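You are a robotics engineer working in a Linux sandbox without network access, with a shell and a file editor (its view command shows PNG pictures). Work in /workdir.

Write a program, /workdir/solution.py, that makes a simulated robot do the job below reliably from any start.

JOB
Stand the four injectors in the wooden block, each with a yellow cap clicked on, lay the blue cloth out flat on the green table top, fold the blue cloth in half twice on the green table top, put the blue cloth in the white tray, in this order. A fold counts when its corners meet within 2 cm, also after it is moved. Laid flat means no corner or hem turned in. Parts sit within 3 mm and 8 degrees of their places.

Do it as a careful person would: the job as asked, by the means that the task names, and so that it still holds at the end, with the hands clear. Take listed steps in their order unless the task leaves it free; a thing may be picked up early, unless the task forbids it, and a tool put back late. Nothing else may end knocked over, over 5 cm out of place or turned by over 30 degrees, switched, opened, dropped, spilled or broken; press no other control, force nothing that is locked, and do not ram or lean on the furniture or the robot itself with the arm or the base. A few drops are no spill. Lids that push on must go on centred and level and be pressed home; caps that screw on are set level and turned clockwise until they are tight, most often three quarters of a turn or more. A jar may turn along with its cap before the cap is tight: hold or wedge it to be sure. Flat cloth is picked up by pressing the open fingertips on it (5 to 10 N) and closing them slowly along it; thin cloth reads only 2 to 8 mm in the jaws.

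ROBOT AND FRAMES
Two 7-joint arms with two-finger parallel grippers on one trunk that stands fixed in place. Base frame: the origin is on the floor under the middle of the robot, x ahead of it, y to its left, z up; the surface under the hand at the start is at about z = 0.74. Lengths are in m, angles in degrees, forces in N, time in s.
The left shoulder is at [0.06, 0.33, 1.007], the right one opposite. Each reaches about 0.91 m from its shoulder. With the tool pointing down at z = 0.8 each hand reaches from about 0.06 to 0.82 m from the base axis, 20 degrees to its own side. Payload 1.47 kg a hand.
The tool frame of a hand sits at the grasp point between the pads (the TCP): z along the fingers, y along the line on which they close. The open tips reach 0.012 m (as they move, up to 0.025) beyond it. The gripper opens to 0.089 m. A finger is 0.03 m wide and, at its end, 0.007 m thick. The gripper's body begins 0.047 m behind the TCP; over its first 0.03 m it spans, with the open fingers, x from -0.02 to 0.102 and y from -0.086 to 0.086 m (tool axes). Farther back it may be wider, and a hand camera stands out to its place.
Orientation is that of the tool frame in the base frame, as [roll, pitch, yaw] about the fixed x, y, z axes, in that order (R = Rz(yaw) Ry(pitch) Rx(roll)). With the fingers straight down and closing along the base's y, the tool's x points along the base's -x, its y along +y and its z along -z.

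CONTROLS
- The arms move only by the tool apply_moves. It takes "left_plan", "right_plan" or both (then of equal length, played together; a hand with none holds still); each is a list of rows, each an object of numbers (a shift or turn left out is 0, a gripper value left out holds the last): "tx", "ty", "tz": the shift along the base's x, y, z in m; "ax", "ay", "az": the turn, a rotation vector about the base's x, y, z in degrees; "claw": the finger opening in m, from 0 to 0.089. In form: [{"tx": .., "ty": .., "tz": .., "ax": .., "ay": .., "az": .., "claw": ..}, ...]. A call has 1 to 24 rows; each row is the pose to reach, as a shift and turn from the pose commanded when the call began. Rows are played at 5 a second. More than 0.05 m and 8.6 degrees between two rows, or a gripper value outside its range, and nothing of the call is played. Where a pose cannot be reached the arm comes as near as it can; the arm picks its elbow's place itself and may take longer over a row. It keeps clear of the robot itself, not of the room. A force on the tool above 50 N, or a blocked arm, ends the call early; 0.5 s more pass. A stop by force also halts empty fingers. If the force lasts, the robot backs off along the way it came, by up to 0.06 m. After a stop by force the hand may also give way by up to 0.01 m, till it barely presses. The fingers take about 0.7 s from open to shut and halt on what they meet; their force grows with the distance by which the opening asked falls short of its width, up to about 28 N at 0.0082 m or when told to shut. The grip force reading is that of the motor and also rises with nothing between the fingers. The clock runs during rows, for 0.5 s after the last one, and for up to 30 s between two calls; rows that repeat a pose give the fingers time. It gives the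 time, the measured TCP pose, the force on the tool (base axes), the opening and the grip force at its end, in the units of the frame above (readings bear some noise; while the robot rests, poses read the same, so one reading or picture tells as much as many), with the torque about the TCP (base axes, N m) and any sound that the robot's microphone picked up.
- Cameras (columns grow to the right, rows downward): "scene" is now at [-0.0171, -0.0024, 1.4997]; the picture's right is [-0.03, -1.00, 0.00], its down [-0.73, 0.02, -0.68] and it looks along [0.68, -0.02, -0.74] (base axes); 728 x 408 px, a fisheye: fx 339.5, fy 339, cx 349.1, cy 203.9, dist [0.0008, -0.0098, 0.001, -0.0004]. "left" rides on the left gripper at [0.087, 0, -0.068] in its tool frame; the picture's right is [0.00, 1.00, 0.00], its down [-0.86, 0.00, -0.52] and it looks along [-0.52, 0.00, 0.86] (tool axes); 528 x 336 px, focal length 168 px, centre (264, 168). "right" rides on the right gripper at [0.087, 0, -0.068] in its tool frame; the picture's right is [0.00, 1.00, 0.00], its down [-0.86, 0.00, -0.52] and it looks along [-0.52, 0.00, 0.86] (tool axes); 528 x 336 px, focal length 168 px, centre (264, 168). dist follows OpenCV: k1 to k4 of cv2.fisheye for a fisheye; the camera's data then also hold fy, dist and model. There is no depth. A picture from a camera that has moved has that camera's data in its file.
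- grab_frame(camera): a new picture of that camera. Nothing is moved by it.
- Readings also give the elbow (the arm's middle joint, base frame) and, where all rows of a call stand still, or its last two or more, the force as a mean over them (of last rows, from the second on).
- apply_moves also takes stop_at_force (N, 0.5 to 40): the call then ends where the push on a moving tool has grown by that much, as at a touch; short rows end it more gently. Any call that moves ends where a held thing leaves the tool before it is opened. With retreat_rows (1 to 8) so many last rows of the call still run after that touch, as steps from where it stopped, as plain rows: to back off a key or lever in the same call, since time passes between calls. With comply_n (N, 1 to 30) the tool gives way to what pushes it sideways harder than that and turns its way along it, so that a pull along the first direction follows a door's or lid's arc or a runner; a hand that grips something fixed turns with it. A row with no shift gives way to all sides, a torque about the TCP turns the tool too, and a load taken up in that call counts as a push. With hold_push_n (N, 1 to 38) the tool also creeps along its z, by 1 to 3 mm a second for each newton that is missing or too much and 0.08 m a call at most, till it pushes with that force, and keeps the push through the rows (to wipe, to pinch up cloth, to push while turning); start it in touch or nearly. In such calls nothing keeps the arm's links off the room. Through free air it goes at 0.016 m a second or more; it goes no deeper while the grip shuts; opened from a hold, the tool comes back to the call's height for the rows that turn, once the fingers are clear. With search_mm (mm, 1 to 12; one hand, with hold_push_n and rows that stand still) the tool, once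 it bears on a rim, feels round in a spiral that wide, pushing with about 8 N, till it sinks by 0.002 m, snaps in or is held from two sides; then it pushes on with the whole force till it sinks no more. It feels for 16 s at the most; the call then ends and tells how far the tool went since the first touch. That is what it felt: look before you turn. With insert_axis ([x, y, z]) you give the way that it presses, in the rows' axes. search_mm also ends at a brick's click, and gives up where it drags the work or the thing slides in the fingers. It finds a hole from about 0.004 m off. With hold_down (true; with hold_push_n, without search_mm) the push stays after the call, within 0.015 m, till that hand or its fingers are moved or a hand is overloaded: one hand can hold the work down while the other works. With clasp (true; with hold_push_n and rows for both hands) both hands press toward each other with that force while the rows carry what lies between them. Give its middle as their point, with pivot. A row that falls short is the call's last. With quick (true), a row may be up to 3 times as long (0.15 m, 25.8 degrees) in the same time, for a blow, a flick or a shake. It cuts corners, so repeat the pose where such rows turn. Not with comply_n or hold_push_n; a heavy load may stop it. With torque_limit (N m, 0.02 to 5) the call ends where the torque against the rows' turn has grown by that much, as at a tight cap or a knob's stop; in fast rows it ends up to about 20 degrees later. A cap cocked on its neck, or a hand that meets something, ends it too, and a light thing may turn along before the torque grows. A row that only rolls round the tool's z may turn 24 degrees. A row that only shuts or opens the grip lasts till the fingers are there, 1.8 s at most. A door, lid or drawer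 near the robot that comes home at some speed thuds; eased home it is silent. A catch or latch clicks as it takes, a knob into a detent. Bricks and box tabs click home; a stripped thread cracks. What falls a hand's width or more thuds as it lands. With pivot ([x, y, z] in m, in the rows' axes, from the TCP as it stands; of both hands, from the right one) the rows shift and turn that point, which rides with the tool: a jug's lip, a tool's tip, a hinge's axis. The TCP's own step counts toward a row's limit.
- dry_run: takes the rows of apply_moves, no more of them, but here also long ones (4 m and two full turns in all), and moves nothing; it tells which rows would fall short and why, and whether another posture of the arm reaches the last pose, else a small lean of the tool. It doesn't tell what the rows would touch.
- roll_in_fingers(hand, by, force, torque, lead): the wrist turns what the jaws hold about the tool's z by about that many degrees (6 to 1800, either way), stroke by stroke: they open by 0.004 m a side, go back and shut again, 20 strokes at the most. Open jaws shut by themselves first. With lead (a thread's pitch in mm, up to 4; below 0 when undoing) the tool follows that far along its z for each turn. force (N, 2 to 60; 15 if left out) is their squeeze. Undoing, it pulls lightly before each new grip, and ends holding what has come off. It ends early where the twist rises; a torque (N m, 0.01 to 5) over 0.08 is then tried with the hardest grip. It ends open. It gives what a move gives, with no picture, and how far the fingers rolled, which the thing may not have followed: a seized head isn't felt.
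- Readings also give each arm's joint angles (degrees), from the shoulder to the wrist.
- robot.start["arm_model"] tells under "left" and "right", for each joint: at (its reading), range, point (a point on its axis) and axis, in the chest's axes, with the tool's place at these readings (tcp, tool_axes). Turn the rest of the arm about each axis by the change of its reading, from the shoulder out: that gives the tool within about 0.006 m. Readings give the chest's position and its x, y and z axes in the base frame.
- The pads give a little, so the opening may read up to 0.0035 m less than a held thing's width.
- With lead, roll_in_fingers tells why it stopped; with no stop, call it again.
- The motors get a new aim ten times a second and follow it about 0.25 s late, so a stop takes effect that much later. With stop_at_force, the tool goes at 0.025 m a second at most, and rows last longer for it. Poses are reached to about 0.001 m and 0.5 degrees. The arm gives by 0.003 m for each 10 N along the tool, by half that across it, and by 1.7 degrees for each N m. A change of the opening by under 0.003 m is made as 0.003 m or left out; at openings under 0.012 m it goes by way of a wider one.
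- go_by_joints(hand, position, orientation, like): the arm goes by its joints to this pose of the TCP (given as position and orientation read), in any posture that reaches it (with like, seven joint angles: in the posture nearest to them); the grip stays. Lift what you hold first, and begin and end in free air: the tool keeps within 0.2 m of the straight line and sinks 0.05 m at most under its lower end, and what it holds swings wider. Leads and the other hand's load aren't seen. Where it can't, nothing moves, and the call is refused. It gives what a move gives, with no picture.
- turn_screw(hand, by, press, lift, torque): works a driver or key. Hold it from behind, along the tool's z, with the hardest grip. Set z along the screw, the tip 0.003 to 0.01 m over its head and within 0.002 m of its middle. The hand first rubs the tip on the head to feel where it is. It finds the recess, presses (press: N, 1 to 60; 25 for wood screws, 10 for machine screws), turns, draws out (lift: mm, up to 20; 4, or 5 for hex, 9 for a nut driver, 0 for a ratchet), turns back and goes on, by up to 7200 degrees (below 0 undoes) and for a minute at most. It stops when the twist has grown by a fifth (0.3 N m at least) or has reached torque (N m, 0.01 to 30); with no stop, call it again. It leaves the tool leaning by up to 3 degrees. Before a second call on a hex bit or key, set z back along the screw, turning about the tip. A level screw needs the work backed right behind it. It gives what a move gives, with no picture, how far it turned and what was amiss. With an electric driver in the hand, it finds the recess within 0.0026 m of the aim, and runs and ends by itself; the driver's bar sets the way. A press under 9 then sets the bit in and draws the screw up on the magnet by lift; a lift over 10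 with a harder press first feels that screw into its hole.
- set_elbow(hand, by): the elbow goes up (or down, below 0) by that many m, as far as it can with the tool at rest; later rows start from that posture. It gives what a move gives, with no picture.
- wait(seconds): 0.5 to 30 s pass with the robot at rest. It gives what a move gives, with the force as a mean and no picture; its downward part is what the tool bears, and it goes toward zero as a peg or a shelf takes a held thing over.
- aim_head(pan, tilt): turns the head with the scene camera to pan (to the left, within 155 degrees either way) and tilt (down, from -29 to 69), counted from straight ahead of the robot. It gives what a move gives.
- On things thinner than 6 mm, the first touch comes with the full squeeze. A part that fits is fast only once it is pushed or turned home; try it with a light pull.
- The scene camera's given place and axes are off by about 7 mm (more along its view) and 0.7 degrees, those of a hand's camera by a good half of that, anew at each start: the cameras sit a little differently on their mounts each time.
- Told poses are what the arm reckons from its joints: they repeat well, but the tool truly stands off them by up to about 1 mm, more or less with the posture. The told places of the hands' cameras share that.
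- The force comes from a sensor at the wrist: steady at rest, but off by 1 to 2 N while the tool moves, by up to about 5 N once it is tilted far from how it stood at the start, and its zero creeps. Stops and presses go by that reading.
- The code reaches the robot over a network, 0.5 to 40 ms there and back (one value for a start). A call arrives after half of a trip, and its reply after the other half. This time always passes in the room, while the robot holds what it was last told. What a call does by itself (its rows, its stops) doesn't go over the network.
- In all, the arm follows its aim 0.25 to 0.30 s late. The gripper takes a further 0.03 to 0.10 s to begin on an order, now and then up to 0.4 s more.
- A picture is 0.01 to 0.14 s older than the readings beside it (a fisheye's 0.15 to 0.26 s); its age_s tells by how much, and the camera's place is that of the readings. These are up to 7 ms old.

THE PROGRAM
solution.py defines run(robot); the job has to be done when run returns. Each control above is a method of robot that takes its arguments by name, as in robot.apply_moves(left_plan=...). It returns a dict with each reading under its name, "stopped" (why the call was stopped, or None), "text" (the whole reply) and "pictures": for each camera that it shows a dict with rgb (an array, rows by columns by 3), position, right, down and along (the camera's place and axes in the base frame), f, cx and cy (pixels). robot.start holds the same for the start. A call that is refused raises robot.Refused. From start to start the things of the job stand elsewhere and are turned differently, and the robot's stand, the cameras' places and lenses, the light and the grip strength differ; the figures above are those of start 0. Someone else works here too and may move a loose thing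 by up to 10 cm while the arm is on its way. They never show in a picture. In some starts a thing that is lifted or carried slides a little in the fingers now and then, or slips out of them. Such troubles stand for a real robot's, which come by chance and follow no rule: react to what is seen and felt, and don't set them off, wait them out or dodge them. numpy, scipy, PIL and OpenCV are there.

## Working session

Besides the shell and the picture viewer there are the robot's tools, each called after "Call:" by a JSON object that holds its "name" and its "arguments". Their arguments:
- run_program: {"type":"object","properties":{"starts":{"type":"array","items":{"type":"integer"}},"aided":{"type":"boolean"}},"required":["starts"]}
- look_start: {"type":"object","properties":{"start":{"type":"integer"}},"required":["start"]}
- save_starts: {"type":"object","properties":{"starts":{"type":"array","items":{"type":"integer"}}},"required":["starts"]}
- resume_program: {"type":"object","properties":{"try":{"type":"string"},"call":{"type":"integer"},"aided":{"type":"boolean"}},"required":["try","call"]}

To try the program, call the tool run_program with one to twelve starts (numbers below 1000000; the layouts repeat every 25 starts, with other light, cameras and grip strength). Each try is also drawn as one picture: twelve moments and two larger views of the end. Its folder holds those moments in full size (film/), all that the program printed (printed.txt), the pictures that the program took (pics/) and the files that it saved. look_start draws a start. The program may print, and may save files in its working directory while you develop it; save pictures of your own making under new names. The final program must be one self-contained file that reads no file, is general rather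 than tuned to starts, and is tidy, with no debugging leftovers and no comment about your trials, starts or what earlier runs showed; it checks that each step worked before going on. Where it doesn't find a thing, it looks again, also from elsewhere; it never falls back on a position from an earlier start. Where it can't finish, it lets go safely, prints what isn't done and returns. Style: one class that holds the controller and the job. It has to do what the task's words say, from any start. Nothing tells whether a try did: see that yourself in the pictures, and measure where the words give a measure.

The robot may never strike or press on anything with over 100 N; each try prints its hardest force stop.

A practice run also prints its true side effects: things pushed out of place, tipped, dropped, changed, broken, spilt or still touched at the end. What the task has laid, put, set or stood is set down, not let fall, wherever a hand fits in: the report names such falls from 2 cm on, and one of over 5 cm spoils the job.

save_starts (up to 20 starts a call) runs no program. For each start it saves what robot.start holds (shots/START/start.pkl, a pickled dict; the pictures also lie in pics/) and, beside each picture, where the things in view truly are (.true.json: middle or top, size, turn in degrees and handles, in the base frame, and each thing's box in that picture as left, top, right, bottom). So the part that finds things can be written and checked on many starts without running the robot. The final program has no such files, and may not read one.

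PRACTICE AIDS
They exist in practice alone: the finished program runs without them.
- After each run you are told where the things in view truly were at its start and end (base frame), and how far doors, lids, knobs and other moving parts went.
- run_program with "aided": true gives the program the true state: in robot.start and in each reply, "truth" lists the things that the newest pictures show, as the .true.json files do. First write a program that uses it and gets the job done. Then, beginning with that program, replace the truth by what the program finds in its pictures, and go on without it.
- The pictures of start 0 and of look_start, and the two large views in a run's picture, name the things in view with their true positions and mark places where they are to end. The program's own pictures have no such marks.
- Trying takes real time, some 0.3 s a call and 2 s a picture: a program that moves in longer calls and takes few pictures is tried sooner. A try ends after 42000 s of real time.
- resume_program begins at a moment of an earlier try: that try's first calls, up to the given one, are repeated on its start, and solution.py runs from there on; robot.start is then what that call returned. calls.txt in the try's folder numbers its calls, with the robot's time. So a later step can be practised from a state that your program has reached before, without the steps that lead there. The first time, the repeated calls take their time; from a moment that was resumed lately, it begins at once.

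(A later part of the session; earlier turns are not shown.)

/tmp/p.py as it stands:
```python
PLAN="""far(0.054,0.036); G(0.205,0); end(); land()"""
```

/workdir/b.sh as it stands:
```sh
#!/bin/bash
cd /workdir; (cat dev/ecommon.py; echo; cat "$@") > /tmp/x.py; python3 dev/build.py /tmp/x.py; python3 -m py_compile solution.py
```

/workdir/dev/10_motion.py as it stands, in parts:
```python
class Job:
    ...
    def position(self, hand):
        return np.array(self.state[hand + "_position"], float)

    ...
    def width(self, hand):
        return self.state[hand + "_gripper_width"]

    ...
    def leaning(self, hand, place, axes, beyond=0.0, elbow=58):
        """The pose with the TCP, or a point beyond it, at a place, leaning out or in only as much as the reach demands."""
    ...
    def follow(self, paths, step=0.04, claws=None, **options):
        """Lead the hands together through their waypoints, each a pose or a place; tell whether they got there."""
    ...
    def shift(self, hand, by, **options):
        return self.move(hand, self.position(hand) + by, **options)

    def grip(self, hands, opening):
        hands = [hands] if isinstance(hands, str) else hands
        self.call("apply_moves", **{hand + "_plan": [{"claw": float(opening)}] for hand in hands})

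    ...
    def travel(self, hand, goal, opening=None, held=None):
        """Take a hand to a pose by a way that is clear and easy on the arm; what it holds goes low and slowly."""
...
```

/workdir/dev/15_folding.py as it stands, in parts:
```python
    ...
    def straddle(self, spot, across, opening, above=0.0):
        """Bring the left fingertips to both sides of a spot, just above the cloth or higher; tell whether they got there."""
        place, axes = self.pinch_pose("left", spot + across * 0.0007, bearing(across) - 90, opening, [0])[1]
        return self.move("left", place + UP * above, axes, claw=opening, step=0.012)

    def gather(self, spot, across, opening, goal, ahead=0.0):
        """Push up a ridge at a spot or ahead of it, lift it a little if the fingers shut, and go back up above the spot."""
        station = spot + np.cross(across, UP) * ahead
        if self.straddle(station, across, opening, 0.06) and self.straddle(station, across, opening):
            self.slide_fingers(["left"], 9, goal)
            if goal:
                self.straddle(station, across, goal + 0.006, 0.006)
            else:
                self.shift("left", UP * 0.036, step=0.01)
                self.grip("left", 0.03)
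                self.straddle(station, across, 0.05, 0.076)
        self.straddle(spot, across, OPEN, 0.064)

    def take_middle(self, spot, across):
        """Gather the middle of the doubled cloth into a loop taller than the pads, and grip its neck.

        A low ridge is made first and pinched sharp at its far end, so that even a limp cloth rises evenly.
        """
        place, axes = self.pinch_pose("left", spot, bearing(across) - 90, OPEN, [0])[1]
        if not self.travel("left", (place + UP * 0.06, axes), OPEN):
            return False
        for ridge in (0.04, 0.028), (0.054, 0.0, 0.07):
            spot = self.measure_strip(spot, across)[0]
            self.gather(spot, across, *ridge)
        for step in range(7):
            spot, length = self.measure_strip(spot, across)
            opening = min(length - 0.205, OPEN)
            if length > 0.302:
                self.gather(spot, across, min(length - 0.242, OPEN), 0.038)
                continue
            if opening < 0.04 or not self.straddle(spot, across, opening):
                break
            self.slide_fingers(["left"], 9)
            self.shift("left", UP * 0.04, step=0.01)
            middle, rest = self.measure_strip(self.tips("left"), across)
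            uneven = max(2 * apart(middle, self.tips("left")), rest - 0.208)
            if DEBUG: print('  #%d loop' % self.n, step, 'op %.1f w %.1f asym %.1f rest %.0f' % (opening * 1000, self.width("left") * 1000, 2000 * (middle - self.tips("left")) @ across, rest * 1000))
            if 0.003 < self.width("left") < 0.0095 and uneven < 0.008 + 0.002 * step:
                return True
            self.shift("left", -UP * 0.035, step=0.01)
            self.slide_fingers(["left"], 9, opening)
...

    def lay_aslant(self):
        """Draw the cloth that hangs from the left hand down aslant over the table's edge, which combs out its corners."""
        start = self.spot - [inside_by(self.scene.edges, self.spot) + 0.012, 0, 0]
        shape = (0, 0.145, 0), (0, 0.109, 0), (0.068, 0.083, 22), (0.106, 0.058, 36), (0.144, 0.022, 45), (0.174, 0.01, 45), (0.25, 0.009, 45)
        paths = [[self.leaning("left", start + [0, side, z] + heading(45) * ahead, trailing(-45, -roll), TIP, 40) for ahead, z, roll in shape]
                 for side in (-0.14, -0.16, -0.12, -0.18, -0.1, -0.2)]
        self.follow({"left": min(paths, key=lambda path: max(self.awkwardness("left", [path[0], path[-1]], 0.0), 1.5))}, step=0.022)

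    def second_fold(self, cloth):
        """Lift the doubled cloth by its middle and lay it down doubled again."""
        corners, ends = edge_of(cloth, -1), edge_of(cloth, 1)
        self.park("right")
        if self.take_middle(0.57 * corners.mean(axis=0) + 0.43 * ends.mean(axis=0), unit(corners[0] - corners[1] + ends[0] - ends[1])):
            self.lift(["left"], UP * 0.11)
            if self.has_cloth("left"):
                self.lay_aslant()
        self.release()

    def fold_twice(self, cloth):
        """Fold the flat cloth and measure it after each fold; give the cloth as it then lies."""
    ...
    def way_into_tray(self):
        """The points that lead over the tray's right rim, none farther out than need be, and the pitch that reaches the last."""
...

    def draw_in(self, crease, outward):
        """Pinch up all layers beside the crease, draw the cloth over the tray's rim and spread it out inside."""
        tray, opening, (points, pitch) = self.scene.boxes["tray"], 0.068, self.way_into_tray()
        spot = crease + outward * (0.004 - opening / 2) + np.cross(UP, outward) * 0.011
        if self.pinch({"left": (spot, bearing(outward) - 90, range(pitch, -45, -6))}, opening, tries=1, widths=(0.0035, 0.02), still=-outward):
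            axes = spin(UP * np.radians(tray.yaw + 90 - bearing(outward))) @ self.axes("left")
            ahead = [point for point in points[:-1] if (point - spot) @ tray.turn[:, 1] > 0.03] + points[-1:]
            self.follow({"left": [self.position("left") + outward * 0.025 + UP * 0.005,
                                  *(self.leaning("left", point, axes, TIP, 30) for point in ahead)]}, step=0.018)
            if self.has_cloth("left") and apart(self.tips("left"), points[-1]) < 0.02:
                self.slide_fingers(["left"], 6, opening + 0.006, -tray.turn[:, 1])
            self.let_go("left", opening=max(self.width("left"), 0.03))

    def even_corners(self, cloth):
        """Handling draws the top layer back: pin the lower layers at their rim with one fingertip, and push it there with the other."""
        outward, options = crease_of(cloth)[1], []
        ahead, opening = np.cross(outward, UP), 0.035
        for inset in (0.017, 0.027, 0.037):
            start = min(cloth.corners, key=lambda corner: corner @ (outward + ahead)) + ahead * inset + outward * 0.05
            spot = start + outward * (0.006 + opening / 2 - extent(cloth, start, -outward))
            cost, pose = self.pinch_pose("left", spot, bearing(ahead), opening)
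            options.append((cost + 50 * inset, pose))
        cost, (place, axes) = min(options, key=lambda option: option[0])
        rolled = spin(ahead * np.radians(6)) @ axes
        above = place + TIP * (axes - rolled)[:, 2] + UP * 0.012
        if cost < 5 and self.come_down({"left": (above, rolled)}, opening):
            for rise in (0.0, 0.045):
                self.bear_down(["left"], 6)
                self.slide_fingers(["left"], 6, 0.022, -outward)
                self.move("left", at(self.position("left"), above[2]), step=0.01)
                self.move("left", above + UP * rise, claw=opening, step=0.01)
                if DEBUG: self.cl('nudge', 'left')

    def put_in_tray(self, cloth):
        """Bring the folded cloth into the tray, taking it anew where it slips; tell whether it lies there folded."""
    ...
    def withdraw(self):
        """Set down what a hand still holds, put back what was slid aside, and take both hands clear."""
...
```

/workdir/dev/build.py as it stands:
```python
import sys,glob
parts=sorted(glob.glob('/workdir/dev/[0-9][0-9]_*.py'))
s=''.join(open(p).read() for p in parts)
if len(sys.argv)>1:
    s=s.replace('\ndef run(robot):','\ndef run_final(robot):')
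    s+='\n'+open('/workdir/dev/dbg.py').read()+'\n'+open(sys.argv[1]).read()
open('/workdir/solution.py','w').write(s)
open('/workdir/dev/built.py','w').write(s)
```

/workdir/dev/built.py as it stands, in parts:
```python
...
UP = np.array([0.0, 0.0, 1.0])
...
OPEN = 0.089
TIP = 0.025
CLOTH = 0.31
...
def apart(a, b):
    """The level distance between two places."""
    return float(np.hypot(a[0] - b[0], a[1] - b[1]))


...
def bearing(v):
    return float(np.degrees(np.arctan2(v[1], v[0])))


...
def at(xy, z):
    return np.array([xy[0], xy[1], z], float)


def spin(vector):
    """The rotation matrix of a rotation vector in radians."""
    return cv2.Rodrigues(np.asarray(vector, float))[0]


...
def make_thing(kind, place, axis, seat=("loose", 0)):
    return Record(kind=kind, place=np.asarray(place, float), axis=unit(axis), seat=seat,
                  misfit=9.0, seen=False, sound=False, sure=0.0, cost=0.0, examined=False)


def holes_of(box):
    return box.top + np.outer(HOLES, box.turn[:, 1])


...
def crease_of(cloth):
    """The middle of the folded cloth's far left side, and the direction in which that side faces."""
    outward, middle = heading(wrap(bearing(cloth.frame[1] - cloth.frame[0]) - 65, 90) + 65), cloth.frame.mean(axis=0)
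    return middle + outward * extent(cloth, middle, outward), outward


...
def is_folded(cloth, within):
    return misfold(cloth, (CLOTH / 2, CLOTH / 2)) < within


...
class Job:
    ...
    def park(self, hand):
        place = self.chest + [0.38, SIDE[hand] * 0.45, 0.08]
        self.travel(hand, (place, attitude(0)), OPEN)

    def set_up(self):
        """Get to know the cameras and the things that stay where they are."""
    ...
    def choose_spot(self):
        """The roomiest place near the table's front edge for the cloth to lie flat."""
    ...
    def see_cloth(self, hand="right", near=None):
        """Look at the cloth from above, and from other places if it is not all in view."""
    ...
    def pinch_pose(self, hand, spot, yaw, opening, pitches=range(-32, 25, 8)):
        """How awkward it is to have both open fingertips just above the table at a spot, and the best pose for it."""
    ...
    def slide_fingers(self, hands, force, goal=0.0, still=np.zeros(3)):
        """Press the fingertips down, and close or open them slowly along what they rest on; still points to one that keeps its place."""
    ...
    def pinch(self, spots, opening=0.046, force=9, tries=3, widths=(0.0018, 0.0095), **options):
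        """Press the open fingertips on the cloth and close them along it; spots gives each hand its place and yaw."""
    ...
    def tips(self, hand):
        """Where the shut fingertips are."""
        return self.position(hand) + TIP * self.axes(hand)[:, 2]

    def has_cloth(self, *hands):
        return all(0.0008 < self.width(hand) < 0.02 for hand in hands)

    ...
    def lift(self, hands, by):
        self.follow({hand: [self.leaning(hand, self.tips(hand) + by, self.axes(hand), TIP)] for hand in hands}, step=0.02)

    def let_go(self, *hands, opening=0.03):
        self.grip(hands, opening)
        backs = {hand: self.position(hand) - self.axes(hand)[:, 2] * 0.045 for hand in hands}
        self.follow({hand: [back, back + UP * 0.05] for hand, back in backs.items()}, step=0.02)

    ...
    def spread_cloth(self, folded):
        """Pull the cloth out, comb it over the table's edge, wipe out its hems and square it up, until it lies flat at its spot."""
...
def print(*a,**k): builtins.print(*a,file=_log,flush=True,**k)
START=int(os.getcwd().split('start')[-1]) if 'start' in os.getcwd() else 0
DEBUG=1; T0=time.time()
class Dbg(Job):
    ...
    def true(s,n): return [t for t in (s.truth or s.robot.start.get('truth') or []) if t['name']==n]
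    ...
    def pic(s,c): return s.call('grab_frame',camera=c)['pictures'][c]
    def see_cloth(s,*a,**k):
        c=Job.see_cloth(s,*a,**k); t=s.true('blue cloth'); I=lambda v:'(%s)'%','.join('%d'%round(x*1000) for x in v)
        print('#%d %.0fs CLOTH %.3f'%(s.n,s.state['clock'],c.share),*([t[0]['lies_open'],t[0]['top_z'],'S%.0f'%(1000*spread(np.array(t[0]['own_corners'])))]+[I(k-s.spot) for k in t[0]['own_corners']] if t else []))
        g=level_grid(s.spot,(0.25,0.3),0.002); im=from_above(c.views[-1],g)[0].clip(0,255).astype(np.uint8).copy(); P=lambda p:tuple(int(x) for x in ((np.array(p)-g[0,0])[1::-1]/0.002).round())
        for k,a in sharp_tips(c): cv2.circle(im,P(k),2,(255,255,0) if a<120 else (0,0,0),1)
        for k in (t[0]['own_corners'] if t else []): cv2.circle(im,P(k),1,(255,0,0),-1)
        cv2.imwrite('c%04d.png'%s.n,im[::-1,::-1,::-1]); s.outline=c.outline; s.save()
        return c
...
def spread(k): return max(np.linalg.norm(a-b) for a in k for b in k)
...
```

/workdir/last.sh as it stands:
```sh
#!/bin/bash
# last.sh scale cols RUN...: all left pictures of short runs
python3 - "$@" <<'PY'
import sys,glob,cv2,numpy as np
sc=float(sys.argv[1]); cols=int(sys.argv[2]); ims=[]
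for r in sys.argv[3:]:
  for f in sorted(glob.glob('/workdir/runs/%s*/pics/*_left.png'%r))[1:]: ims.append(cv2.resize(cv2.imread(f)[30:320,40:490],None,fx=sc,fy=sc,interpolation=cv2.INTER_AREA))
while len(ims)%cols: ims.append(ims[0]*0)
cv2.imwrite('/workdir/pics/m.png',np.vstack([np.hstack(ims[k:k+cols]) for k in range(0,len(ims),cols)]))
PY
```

```bash
cd /workdir; python3 - <<'E'
import glob,re,numpy as np
for d in sorted(glob.glob('runs/147*')):
    out=[]
    for l in open(d+'/log.txt'):
        if l.startswith('>#'):
            K=np.array([eval(x) for x in re.findall(r'\([-\d,]+\)',l)]); out.append('[%d %d|%d %d]h%.0f'%(*K[:2,1],*-K[2:,1],float(l.split()[-1])*1000-740))
        elif ' loop ' in l: out.append('a'+l.split()[-3]+' w'+l.split()[-5]+';')
    print(d[-3:],*out)
E
cat dev/e52.py x.sh
```

```text
251 [158 160|156 156]h10 [156 159|153 151]h10 [153 157|139 139]h35 [105 116|101 99]h81 a6.9 w3.5;
252 [159 161|157 157]h12 [153 155|155 153]h14 [147 149|145 142]h34 [100 102|105 91]h83 a1.8 w3.5;
300 [157 157|160 159]h7 [155 154|156 154]h13 [146 148|153 151]h32 [109 112|104 103]h81 a-0.1 w10.2; [149 151|151 149]h27 [100 102|99 98]h83 a-1.8 w3.5;
303 [157 158|161 159]h9 [153 154|159 157]h10 [148 149|160 158]h37 [95 99|103 101]h86 a-7.2 w4.8;
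306 [159 160|158 158]h6 [153 155|156 156]h11 [148 150|153 154]h38 [93 100|102 103]h83 a-8.5 w4.1; [145 152|150 150]h38 [92 105|99 100]h86 a-5.0 w4.1;
307 [157 158|160 158]h5 [156 157|157 155]h11 [155 156|159 156]h31 [99 100|99 97]h82 a-2.9 w3.6;
308 [155 159|159 158]h11 [157 162|154 152]h11 [153 157|151 149]h35 [106 112|100 97]h80 a-0.1 w4.4;
311 [159 162|156 158]h7 [154 158|156 158]h9 [152 156|154 154]h36 [112 118|110 109]h80 a4.2 w12.2; [153 160|156 156]h37 [110 120|107 106]h78 a6.6 w12.2; [148 158|152 151]h37 [111 122|105 105]h78 a9.1 w12.2; [153 163|151 151]h31 [111 122|105 105]h79 a8.7 w12.2; [153 164|153 153]h26 [141 153|146 146]h34 [85 99|99 99]h85 a-5.2 w3.2;
312 [157 158|159 156]h6 [150 151|159 156]h11 [149 150|160 157]h32 [94 96|103 100]h84 a-1.6 w3.9;
314 [158 157|159 158]h5 [156 156|154 154]h13 [151 152|151 150]h45 [102 104|106 104]h104 a-4.4 w4.8;
FROM=eval(open('/workdir/q.txt').read())
def run(robot):
  try:
    j=Dbg(robot); j.load('%s_start%d/st%d'%(FROM[START][0],START,FROM[START][1])); j.scene.views=[]
    across=unit(at(j.axes('left')[:,1]*np.sign(j.axes('left')[1,1]),0)); S=Record(spot=j.tips('left'),L=0,order=None); ahead=np.cross(across,UP)
    def K(tag,use=False):
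        m,L=j.measure_strip(j.tips('left'),across); t=j.true('blue cloth'); k=np.array(t[0]['own_corners']); ref=at(j.tips('left'),.74)
        if S.order is None: o=np.argsort(-k[:,1]); S.order=[*sorted(o[:2],key=lambda i:-k[i,2]),*sorted(o[2:],key=lambda i:k[i,2])]
        print('> %-5s'%(tag),*['(%d,%d,%d)'%tuple(((p-ref)*1000).round()) for p in k[S.order]],'w%.1f'%(j.width('left')*1000),'z%.0f'%((j.position('left')[2]-tip_reach(j.width('left'))-.74)*1000),'L%.0f asym %.0f'%(L*1000,2000*(m-j.tips('left'))@across),'top%.0f'%(t[0]['top_z']*1000-740),'F',j.state['left_grasp_force'])
        S.L=L
        if use: S.spot=m
    def Z(z,opening=None,claw=True):
        op=j.width('left') if opening is None else opening
        place,axes=j.pinch_pose("left",S.spot+across*0.0007,bearing(across)-90,op,[0])[1]
        j.move('left',place+UP*(z-0.009),axes,claw=opening if claw else None,step=0.012)
    def G(rest,goal,F=9): Z(0.009,float(np.clip(S.L-rest,0.022,OPEN))); j.slide_fingers(['left'],F,goal)
    def away(): Z(0.015,j.width('left')+0.006); Z(0.069,OPEN)
    def end(): j.shift('left',UP*0.04,step=0.01); K('up'); j.lift(['left'],UP*0.11); K('hang')
    def far(op,lift,d=0.07):
        S.spot=S.spot+ahead*d; Z(0.069,op); Z(0.009,op); j.slide_fingers(['left'],9); j.shift('left',UP*lift,step=0.01); K('far'); j.grip('left',0.03); Z(0.085,0.05); S.spot=S.spot-ahead*d; Z(0.075,OPEN); K('cone',True)
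    def land():
        j.lay_aslant(); j.let_go('left'); j.pic('left'); k=np.array(j.true('blue cloth')[0]['own_corners'])[S.order]
        print('> land S%.0f'%(spread(k)*1000),*['(%d,%d,%d)'%tuple(np.round([(p-k[0])@heading(45)*1000,(p-k[0])@heading(135)*1000,p[2]*1000-740])) for p in k],'top%.0f'%(j.true('blue cloth')[0]['top_z']*1000-740))
    K('start',True)
    exec(PLAN,dict(globals(),**locals()))
  except Exception:
    import traceback; print('>',traceback.format_exc())
#!/bin/bash
cd /workdir; printf 'PLAN="""%s"""\n' "$1" > /tmp/p.py; ./b.sh dev/e52.py /tmp/p.py
```

```bash
cd /workdir; ./x.sh "
def T(tag):
    j.call('wait',seconds=0.5); print('> T',tag,j.state['left_force'],j.state['left_torque'],'roll %.2f'%np.degrees(np.arcsin(j.axes('left')[2,1])),'w',j.width('left'))
T('air'); Z(0.009,0.085); T('low'); j.bear_down(['left'],9); T('press')
for g in (0.07,0.055,0.04,0.025):
    j.slide_fingers(['left'],9,g); print('> mv',j.state['left_force'],j.state['left_torque']); T('g')
j.slide_fingers(['left'],9); T('shut'); j.shift('left',UP*0.04,step=0.01); K('up')
"; grep -c torque dev/e4*.py dev/e5*.py dev/old*.txt | grep -v ":0"
```

```text
(no output)
```

Call:
{"name": "resume_program", "arguments": {"try": "115_start262", "call": 247, "aided": true}}

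```text
start 262: the program ran to its end; ended at 562 s after 25 calls; force stops 0; side effects: wiper is still touched; picture: runs/148_start262/film.png
truly, at the start (base frame, m): tested injector middle [0.52, 0.394, 0.802], turned -90.0 degrees; tested injector middle [0.481, 0.395, 0.764], turned -161.0 degrees; tested injector middle [0.461, 0.345, 0.764], turned 0.0 degrees; tested injector middle [0.479, 0.264, 0.781], turned -53.0 degrees; yellow dust cap middle [0.346, 0.268, 0.759], turned -115.0 degrees; yellow dust cap middle [0.331, 0.433, 0.748], turned 0.0 degrees; yellow dust cap middle [0.31, 0.193, 0.747], turned -105.0 degrees; yellow dust cap middle [0.372, 0.409, 0.759], turned -101.0 degrees; blue cloth middle [0.447, -0.34, 0.76], its own corners [[0.555, -0.309, 0.747], [0.512, -0.403, 0.741], [0.356, -0.345, 0.741], [0.445, -0.255, 0.748]], 24% lying open; green table top top [0.62, 0.14, 0.74], turned -90.0 degrees; cloth tray top [0.723, 0.309, 0.744], turned -86.0 degrees; carrying block middle [0.418, 0.325, 0.777], turned -91.0 degrees; injector board middle [0.43, 0.325, 0.77], turned -90.0 degrees; white tray middle [0.723, 0.309, 0.751], turned -86.0 degrees; orange t-shirt middle [0.413, 0.605, 0.783], its own corners (two of the hem, then the upper outer ends) [[0.294, 0.605, 0.749], [0.452, 0.621, 0.745], [0.314, 0.489, 0.756], [0.336, 0.686, 0.749]], the middle of its top edge [0.541, 0.534, 0.746], 14% lying open; laundry tray middle [0.42, 0.597, 0.762], turned -90.0 degrees
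truly, at the end (base frame, m): tested injector middle [0.52, 0.394, 0.802], turned -90.0 degrees; tested injector middle [0.481, 0.395, 0.764], turned -161.0 degrees; tested injector middle [0.479, 0.264, 0.781], turned -53.0 degrees; yellow dust cap middle [0.31, 0.193, 0.747], turned -105.0 degrees; blue cloth middle [0.395, -0.015, 0.757], its own corners [[0.324, 0.093, 0.742], [0.325, 0.094, 0.741], [0.321, -0.124, 0.741], [0.32, -0.123, 0.746]], 34% lying open; red peg middle [0.635, -0.205, 0.746], turned -4.0 degrees; carrying block middle [0.418, 0.325, 0.777], turned -91.0 degrees; injector board middle [0.43, 0.325, 0.77], turned -90.0 degrees; yellow peg middle [0.635, -0.255, 0.746], turned 5.0 degrees; peg tin middle [0.745, -0.225, 0.755], turned 0.0 degrees
```

```bash
cd /workdir; grep '^>' runs/148*/log.txt
```

```text
> start (-67,152,3) (-67,152,1) (-65,-155,1) (-66,-155,7) w88.8 z69 L313 asym -4 top10 F 0.0
> T air [-0.1, 0.0, -0.5] [0.0, -0.01, -0.01] roll -0.30 w 0.0888
> T low [-0.2, 0.0, -0.5] [0.01, -0.03, -0.01] roll 0.30 w 0.0848
> T press [-2.0, 1.6, 8.3] [0.19, 0.01, 0.04] roll 0.20 w 0.0865
> mv [-0.5, 0.3, 9.6] [0.0, 0.01, 0.0]
> T g [-0.6, 0.3, 9.8] [0.03, 0.03, 0.0] roll 0.40 w 0.0696
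> mv [1.1, -0.2, 10.8] [0.03, 0.03, -0.01]
> T g [1.1, -0.3, 10.6] [0.06, 0.02, -0.01] roll 0.50 w 0.0531
> mv [1.1, 0.4, 9.4] [0.12, -0.05, -0.03]
> T g [1.1, 0.5, 9.3] [0.1, -0.04, -0.03] roll 0.30 w 0.0383
> mv [1.2, 0.4, 7.4] [0.04, -0.06, -0.02]
> T g [1.2, 0.4, 7.5] [0.05, -0.05, -0.02] roll 0.20 w 0.0231
> T shut [0.5, 0.0, 8.0] [-0.01, 0.01, 0.0] roll 0.60 w 0.0063
> up    (-62,104,2) (-61,105,1) (-65,-113,1) (-66,-112,6) w4.0 z38 L223 asym -10 top72 F 28.3
```

```bash
cd /workdir; python3 - <<'E'
import glob,re,numpy as np
for d in sorted(glob.glob('runs/147*')):
    out=[];L=open(d+'/log.txt').read().split('\n')
    T=[np.array([eval(x) for x in re.findall(r'\([-\d,]+\)',l)]) for l in L if l.startswith('>#')]
    i=[k for k,l in enumerate(L) if 'mis2' in l][0]; K=np.array([eval(x) for x in re.findall(r'\([-\d,]+\)',L[i-1])]); K=K[np.argsort(K[:,2],kind='stable')]; D=K-K[0]
    print(d[-3:],'x',*[tuple(t[:,0].tolist()) for t in (T[0],T[2],T[-1])],'lat',((D[:,1]-D[:,0])/1.414).round()[1:])
E
grep -h "^ *[0-9]* " runs/147_start306/calls.txt | sed -n '425,430p' | cut -c1-200
```

```text
251 x (-66, -65, -64, -67) (-45, -44, -44, -47) (-53, -52, -58, -60) lat [-2. -1.  1.]
252 x (-69, -69, -68, -65) (-52, -51, -37, -34) (-60, -59, -43, -40) lat [ -7. -11. -43.]
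300 x (-66, -67, -70, -69) (-39, -41, -51, -50) (-56, -58, -66, -65) lat [-6.  0.  3.]
303 x (-65, -69, -68, -68) (-33, -37, -41, -42) (-43, -45, -59, -60) lat [ 6. 11. 14.]
306 x (-69, -67, -66, -67) (-33, -32, -43, -44) (-40, -39, -64, -65) lat [ 14. -21.  18.]
307 x (-68, -69, -69, -69) (-48, -49, -46, -46) (-62, -64, -63, -63) lat [ 1. -4. -3.]
308 x (-65, -65, -69, -70) (-40, -39, -41, -41) (-34, -46, -62, -63) lat [4. 2. 2.]
311 x (-66, -68, -68, -66) (-40, -41, -31, -29) (-56, -58, -67, -66) lat [ 4.  9. 11.]
312 x (-69, -69, -65, -66) (-52, -52, -42, -43) (-64, -64, -56, -57) lat [-6. -8. -7.]
314 x (-67, -68, -68, -69) (-27, -28, -28, -29) (-31, -32, -29, -32) lat [-2.  2.  4.]
425 991.4 s apply_moves
426 992.5 s apply_moves
427 997.1 s apply_moves
428 998.9 s apply_moves
429 1000.0 s wait
430 1000.0 s grab_frame
```

```bash
cd /workdir; python3 - <<'E'
import glob,cv2,numpy as np
ims=[]
for s,ns in ((306,(424,430)),(308,(480,486)),(252,(332,338)),(307,None),(303,None),(251,None)):
    d='/workdir/runs/147_start%d'%s
    if ns is None: ns=[int(l.split()[0][2:]) for l in open(d+'/log.txt') if l.startswith('>#')][2:4]
    g=[int(l.split()[0]) for l in open(d+'/calls.txt') if l.split()[-1]=='grab_frame']
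    fs=sorted(glob.glob(d+'/pics/*.png'),key=lambda f:int(f.split('/')[-1].split('_')[0]))[3:]; g=g[-len(fs):]
    for n in ns:
        i=cv2.resize(cv2.imread(fs[g.index(n)])[0:300],None,fx=.62,fy=.62,interpolation=cv2.INTER_AREA); cv2.putText(i,str(s),(2,12),0,0.4,(0,255,255),1); ims.append(i)
cv2.imwrite('/workdir/pics/m.png',np.vstack([np.hstack(ims[k:k+4]) for k in range(0,12,4)]))
E
```

```text
(no output)
```

View /workdir/pics/m.png

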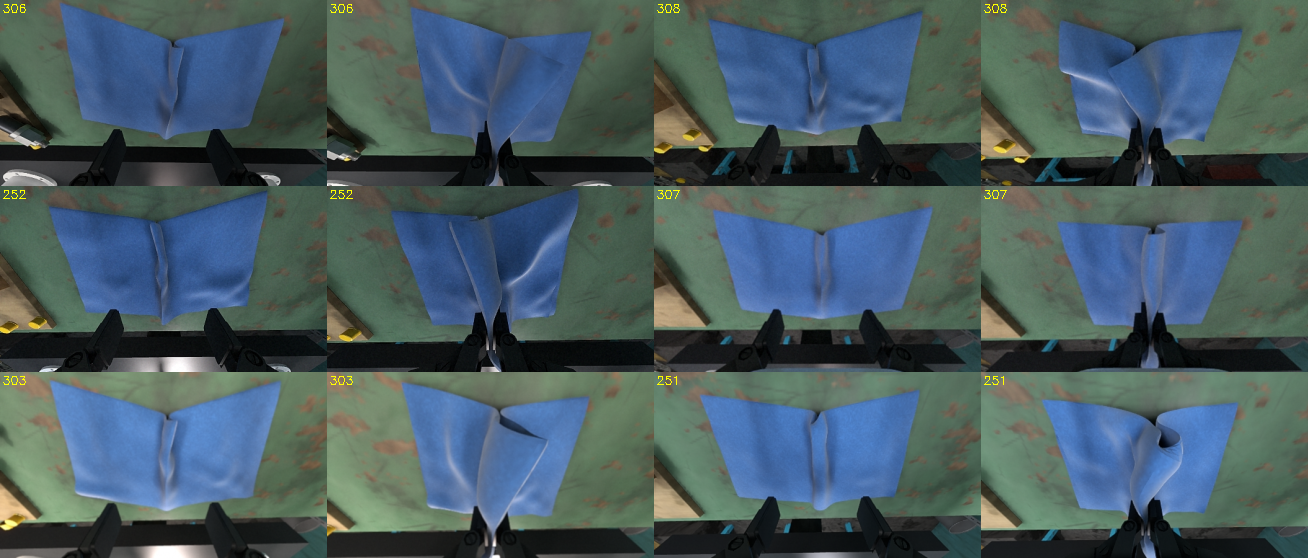

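```bash
cd /workdir; for r in 144 145 146; do grep -h '^>' runs/${r}_*/log.txt | cut -c1-130; grep -h -A1 '^PLAN' runs/${r}_*/*.py 2>/dev/null| head -2; done; ./x.sh "far(0.054,0.036); G(0.245,0); end(); land()"
```

```text
> start (-67,152,3) (-67,152,1) (-65,-155,1) (-66,-155,7) w88.8 z70 L313 asym -4 top10 F 0.1
> s1    (-67,140,3) (-67,139,1) (-63,-142,1) (-64,-142,7) w88.8 z69 L286 asym -2 top25 F 0.0
> far   (-117,138,3) (-117,138,1) (-104,-132,1) (-105,-131,6) w3.3 z25 L234 asym 15 top57 F 27.7
> cone  (-48,139,3) (-48,139,1) (-35,-132,1) (-36,-131,6) w88.8 z74 L263 asym 8 top45 F 0.0
> up    (-59,98,3) (-59,99,1) (-43,-101,1) (-45,-99,7) w4.3 z36 L197 asym 3 top83 F 4.2
> hang  (-57,15,34) (-56,5,36) (-48,0,34) (-49,-20,35) w4.3 z147 L150 asym -10 top193 F 4.6
PLAN="""
G(0.242,0.038); away(); K('s1',True); S.spot=S.spot+ahead*0.07; Z(0.069,OPEN); Z(0.009,0.056); j.slide_fingers(['left'],9); j.shift('left',UP*0.028,step=0.01); K('far'); j.grip('left',0.03); Z(0.075,0.05); S.spot=S.spot-ahead*0.07; Z(0.075,OPEN); K('cone',True); G(0.205,0); end()"""
> start (-67,152,3) (-67,152,1) (-65,-155,1) (-66,-155,7) w88.8 z69 L313 asym -4 top10 F 0.0
> far   (-112,147,3) (-112,146,1) (-113,-152,1) (-114,-151,6) w4.0 z32 L266 asym -7 top46 F 27.9
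> cone  (-43,148,3) (-43,147,1) (-44,-152,1) (-45,-152,6) w88.8 z75 L291 asym -4 top33 F 0.1
> up    (-50,98,3) (-51,100,1) (-57,-98,1) (-58,-97,7) w4.0 z37 L197 asym -3 top84 F 28.0
> hang  (-55,12,36) (-59,3,37) (-53,4,35) (-59,-15,37) w4.0 z147 L140 asym -0 top194 F 27.8
> land S11 (0,0,1) (-4,-4,1) (-8,-8,1) (-5,-4,8) top15
PLAN="""far(0.054,0.036); G(0.205,0); end(); land()"""
> start (-67,152,2) (-64,150,1) (-66,-160,1) (-65,-156,10) w88.8 z68 L315 asym -5 top10 F 0.0
> far   (-119,153,2) (-117,151,1) (-113,-159,1) (-113,-155,10) w4.8 z32 L276 asym -1 top45 F 18.1
> cone  (-49,153,2) (-47,151,1) (-43,-159,1) (-43,-155,10) w88.8 z74 L300 asym -3 top32 F 0.1
> up    (-62,101,2) (-60,99,1) (-60,-102,1) (-60,-97,9) w4.3 z36 L204 asym 2 top82 F 8.5
> hang  (-69,12,38) (-61,1,35) (-60,-4,31) (-60,-22,38) w4.3 z146 L140 asym -0 top192 F 8.9
> land S14 (0,0,1) (-6,-8,1) (-9,-5,3) (-4,-7,12) top13
PLAN="""far(0.054,0.036); G(0.205,0); end(); land()"""
```

Call:
{"name": "resume_program", "arguments": {"try": "115_start262", "call": 247, "aided": true}}

```text
start 262: the program ran to its end; ended at 579 s after 28 calls; force stops 0; side effects: none; picture: runs/149_start262/film.png
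truly, at the start (base frame, m): tested injector middle [0.52, 0.394, 0.802], turned -90.0 degrees; tested injector middle [0.481, 0.395, 0.764], turned -161.0 degrees; tested injector middle [0.461, 0.345, 0.764], turned 0.0 degrees; tested injector middle [0.479, 0.264, 0.781], turned -53.0 degrees; yellow dust cap middle [0.346, 0.268, 0.759], turned -115.0 degrees; yellow dust cap middle [0.331, 0.433, 0.748], turned 0.0 degrees; yellow dust cap middle [0.31, 0.193, 0.747], turned -105.0 degrees; yellow dust cap middle [0.372, 0.409, 0.759], turned -101.0 degrees; blue cloth middle [0.447, -0.34, 0.76], its own corners [[0.555, -0.309, 0.747], [0.512, -0.403, 0.741], [0.356, -0.345, 0.741], [0.445, -0.255, 0.748]], 24% lying open; green table top top [0.62, 0.14, 0.74], turned -90.0 degrees; cloth tray top [0.723, 0.309, 0.744], turned -86.0 degrees; carrying block middle [0.418, 0.325, 0.777], turned -91.0 degrees; injector board middle [0.43, 0.325, 0.77], turned -90.0 degrees; white tray middle [0.723, 0.309, 0.751], turned -86.0 degrees; orange t-shirt middle [0.413, 0.605, 0.783], its own corners (two of the hem, then the upper outer ends) [[0.294, 0.605, 0.749], [0.452, 0.621, 0.745], [0.314, 0.489, 0.756], [0.336, 0.686, 0.749]], the middle of its top edge [0.541, 0.534, 0.746], 14% lying open; laundry tray middle [0.42, 0.597, 0.762], turned -90.0 degrees
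truly, at the end (base frame, m): tested injector middle [0.52, 0.394, 0.802], turned -90.0 degrees; tested injector middle [0.481, 0.395, 0.764], turned -161.0 degrees; tested injector middle [0.479, 0.264, 0.781], turned -53.0 degrees; yellow dust cap middle [0.31, 0.193, 0.747], turned -105.0 degrees; blue cloth middle [0.404, -0.015, 0.744], its own corners [[0.301, -0.014, 0.741], [0.301, -0.024, 0.741], [0.3, -0.027, 0.741], [0.3, -0.021, 0.749]], 26% lying open; cloth tray top [0.723, 0.309, 0.744], turned -86.0 degrees; carrying block middle [0.418, 0.325, 0.777], turned -91.0 degrees; injector board middle [0.43, 0.325, 0.77], turned -90.0 degrees; red peg middle [0.635, -0.205, 0.746], turned -4.0 degrees; white tray middle [0.723, 0.309, 0.751], turned -86.0 degrees; yellow peg middle [0.635, -0.255, 0.746], turned 5.0 degrees; peg tin middle [0.745, -0.225, 0.755], turned 0.0 degrees
```

```bash
cd /workdir; grep -h '^>' runs/149*/log.txt; ./last.sh 0.55 5 149
```

```text
> start (-67,152,3) (-67,152,1) (-65,-155,1) (-66,-155,7) w88.8 z69 L313 asym -4 top10 F 0.0
> far   (-112,147,3) (-112,146,1) (-113,-152,1) (-114,-151,6) w4.0 z32 L266 asym -7 top46 F 27.9
> cone  (-43,148,3) (-43,147,1) (-44,-152,1) (-45,-152,6) w88.8 z75 L291 asym -4 top33 F 0.1
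> up    (-50,120,3) (-50,120,1) (-51,-119,1) (-52,-118,6) w4.0 z36 L234 asym 1 top78 F 10.0
> hang  (-58,19,20) (-51,7,17) (-48,7,15) (-54,-13,19) w4.0 z146 L140 asym 0 top183 F 10.1
> land S13 (0,0,1) (-7,-7,1) (-10,-8,1) (-6,-4,9) top15
```

View /workdir/pics/m.png

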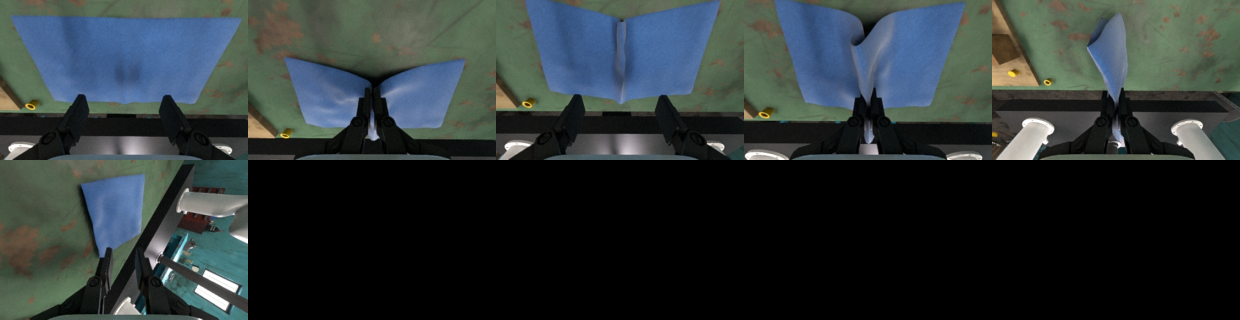

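```bash
cd /workdir; cp dev/15_folding.py dev/keep_15_ctx19.txt; python3 - <<'E'
p='/workdir/dev/15_folding.py'; s=open(p).read()
a=s.index('    def gather('); b=s.index('    def lay_aslant(')
s=s[:a]+'''    def gather(self, spot, across, opening, goal, ahead=0.0):
        """Push up a ridge in the cloth's middle, at a spot or ahead of it; lift it a little if the fingers shut, and go back above the spot."""
        forward = np.cross(across, UP) * ahead
        middle, length = self.measure_strip(spot + 0.75 * forward, across)
        station, opening = middle + 0.25 * forward, opening - max(CLOTH - length, 0)
        if opening > 0.036 and self.straddle(station, across, opening, 0.06) and self.straddle(station, across, opening):
            self.slide_fingers(["left"], 9, goal)
            if goal:
                self.straddle(station, across, goal + 0.006, 0.006)
            else:
                self.shift("left", UP * 0.036, step=0.01)
                if DEBUG: print('  #%d far' % self.n, 'L %.0f w %.1f' % (length * 1000, self.width("left") * 1000))
                self.grip("left", 0.03)
                self.straddle(station, across, 0.05, 0.076)
        self.straddle(spot, across, OPEN, 0.064)

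    def take_middle(self, spot, across):
        """Gather the middle of the doubled cloth into a loop and grip its neck, anew until both halves are equally long.

        A low ridge is made first and pinched sharp at its far end, so that even a limp cloth rises evenly.
        """
        place, axes = self.pinch_pose("left", spot, bearing(across) - 90, OPEN, [0])[1]
        if not self.travel("left", (place + UP * 0.06, axes), OPEN):
            return False
        for attempt, beside in enumerate((0.245, 0.229, 0.245, 0.213, 0.237, 0.221)):
            self.gather(spot, across, 0.04, 0.028)
            self.gather(spot, across, 0.054, 0.0, 0.07)
            spot, length = self.measure_strip(spot, across)
            if not self.straddle(spot, across, np.clip(length - beside, 0.04, OPEN)):
                break
            self.slide_fingers(["left"], 9)
            self.shift("left", UP * 0.04, step=0.01)
            middle, rest = self.measure_strip(self.tips("left"), across)
            uneven = max(2 * apart(middle, self.tips("left")), rest - beside)
            if DEBUG: print('  #%d loop' % self.n, attempt, 'op %.1f w %.1f asym %.1f rest %.0f' % ((length - beside) * 1000, self.width("left") * 1000, 2000 * (middle - self.tips("left")) @ across, rest * 1000))
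            if 0.003 < self.width("left") < 0.008 and uneven < 0.005 + 0.001 * attempt:
                return True
            self.shift("left", -UP * 0.035, step=0.01)
            self.slide_fingers(["left"], 9, min(CLOTH + 0.012 - beside, OPEN))
            self.straddle(spot, across, OPEN, 0.006)
            self.straddle(spot, across, OPEN, 0.06)
        return False

'''+s[b:]
s=s.replace("shape = (0, 0.145, 0), (0, 0.109, 0), (0.068, 0.083, 22), (0.106, 0.058, 36), (0.144, 0.022, 45), (0.174, 0.01, 45), (0.25, 0.009, 45)","shape = (0, 0.16, 0), (0, 0.109, 0), (0.068, 0.083, 22), (0.106, 0.058, 36), (0.144, 0.022, 45), (0.174, 0.01, 45), (0.265, 0.009, 45)")
s=s.replace('self.lift(["left"], UP * 0.11)','self.lift(["left"], UP * 0.125)')
a=s.index('    def draw_in('); b=s.index('    def even_corners(')
s=s[:a]+'''    def take_crease(self, crease, outward, pitch):
        """Pinch up all layers beside the crease, anew if they bunch and hold the jaws apart; give the opening used, or None."""
        for attempt, opening in enumerate((0.068, 0.082, 0.054, 0.075, 0.061)):
            spot = crease + outward * (0.004 - opening / 2) + np.cross(UP, outward) * 0.011
            if not self.pinch({"left": (spot, bearing(outward) - 90, range(pitch, -45, -6))}, opening, tries=1, widths=(0.0035, 0.02), still=-outward):
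                return None
            if self.width("left") < 0.009 + 0.0005 * attempt ** 2:
                return opening
            self.slide_fingers(["left"], 6, opening + 0.006, -outward)
            self.let_go("left", opening=opening + 0.006)
        return None

    def draw_in(self, crease, outward):
        """Take the cloth beside its crease, draw it over the tray's rim and spread it out inside."""
        tray, (points, pitch) = self.scene.boxes["tray"], self.way_into_tray()
        opening = self.take_crease(crease, outward, pitch)
        if opening:
            inward = tray.turn[:, 1]
            axes, end = spin(UP * np.radians(tray.yaw + 90 - bearing(outward))) @ self.axes("left"), points[-1] + inward * (0.068 - opening)
            ahead = [point for point in points[:-1] if (point - crease) @ inward > 0.01] + [end]
            self.follow({"left": [self.position("left") + outward * 0.025 + UP * 0.005,
                                  *(self.leaning("left", point, axes, TIP, 30) for point in ahead)]}, step=0.018)
            if self.has_cloth("left") and apart(self.tips("left"), end) < 0.02:
                self.slide_fingers(["left"], 6, opening + 0.006, -inward)
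            self.let_go("left", opening=max(self.width("left"), 0.03))

'''+s[b:]
open(p,'w').write(s)
E
cat > dev/e55.py <<'E'
def K(j,tag,pic=True):
    if pic: j.pic('left')
    t=j.true('blue cloth')
    if t:
        k=np.array(t[0]['own_corners']); tip=j.tips('left')
        if not hasattr(j,'order'): o=np.argsort(-k[:,1]); j.order=[*sorted(o[:2],key=lambda i:-k[i,2]),*sorted(o[2:],key=lambda i:k[i,2])]
        k=k[j.order]; ref=at(tip,.74)
        print('>#%d %-4s'%(j.n,tag),*['(%d,%d,%d)'%tuple(((p-ref)*1000).round()) for p in k],'w%.1f'%(j.width('left')*1000),t[0]['top_z'])
def Q(j,tag,out):
    t=j.true('blue cloth')[0]; k=np.array(t['own_corners'])[j.order]; D=(k-k[1])*1000
    print('>>',tag,'S%.0f'%(spread(k)*1000)+''.join('(%.0f,%.0f)'%(D[i]@out,D[i]@np.cross(UP,out)) for i in (0,2,3)).replace('-0,','0,').replace('-0)','0)'))
class E(Dbg):
    def measure_strip(s,*a):
        r=Dbg.measure_strip(s,*a); K(s,'L%.0f'%(r[1]*1000),False); return r
def run(robot):
    j=E(robot); j.limit=800; j.until=T0+3000
    try:
        j.set_up()
        j.scene.things=[make_thing('injector',h+UP*0.005,UP,(n,i)) for n in ('block','rack') for i,h in enumerate(holes_of(j.scene.boxes[n]))]
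        j.scene.heaps=[]; j.park('left'); j.choose_spot()
        c=j.fold_twice(j.spread_cloth(False))
        if is_folded(c,0.02):
            j.park('right')
            for op in np.roll((0.068,0.082,0.054),START):
                crease,out=crease_of(c); Q(j,'',out)
                j.pinch({"left": (crease+out*(0.004-op/2)+np.cross(UP,out)*0.011,bearing(out)-90,range(-6,-45,-6))},op,tries=1,widths=(0.001,0.02),still=-out); print('>> op%.0f w%.1f'%(op*1000,j.width('left')*1000))
                j.slide_fingers(['left'],6,op+0.006,-out); j.let_go('left',opening=op+0.006); c=j.see_cloth('left')
            Q(j,'',out)
            print('> tray',j.put_in_tray(c))
        j.withdraw(); print('DONE',j.n)
    except Exception:
        import traceback; print('>',traceback.format_exc())
E
./b.sh dev/e55.py
```

```text
(no output)
```

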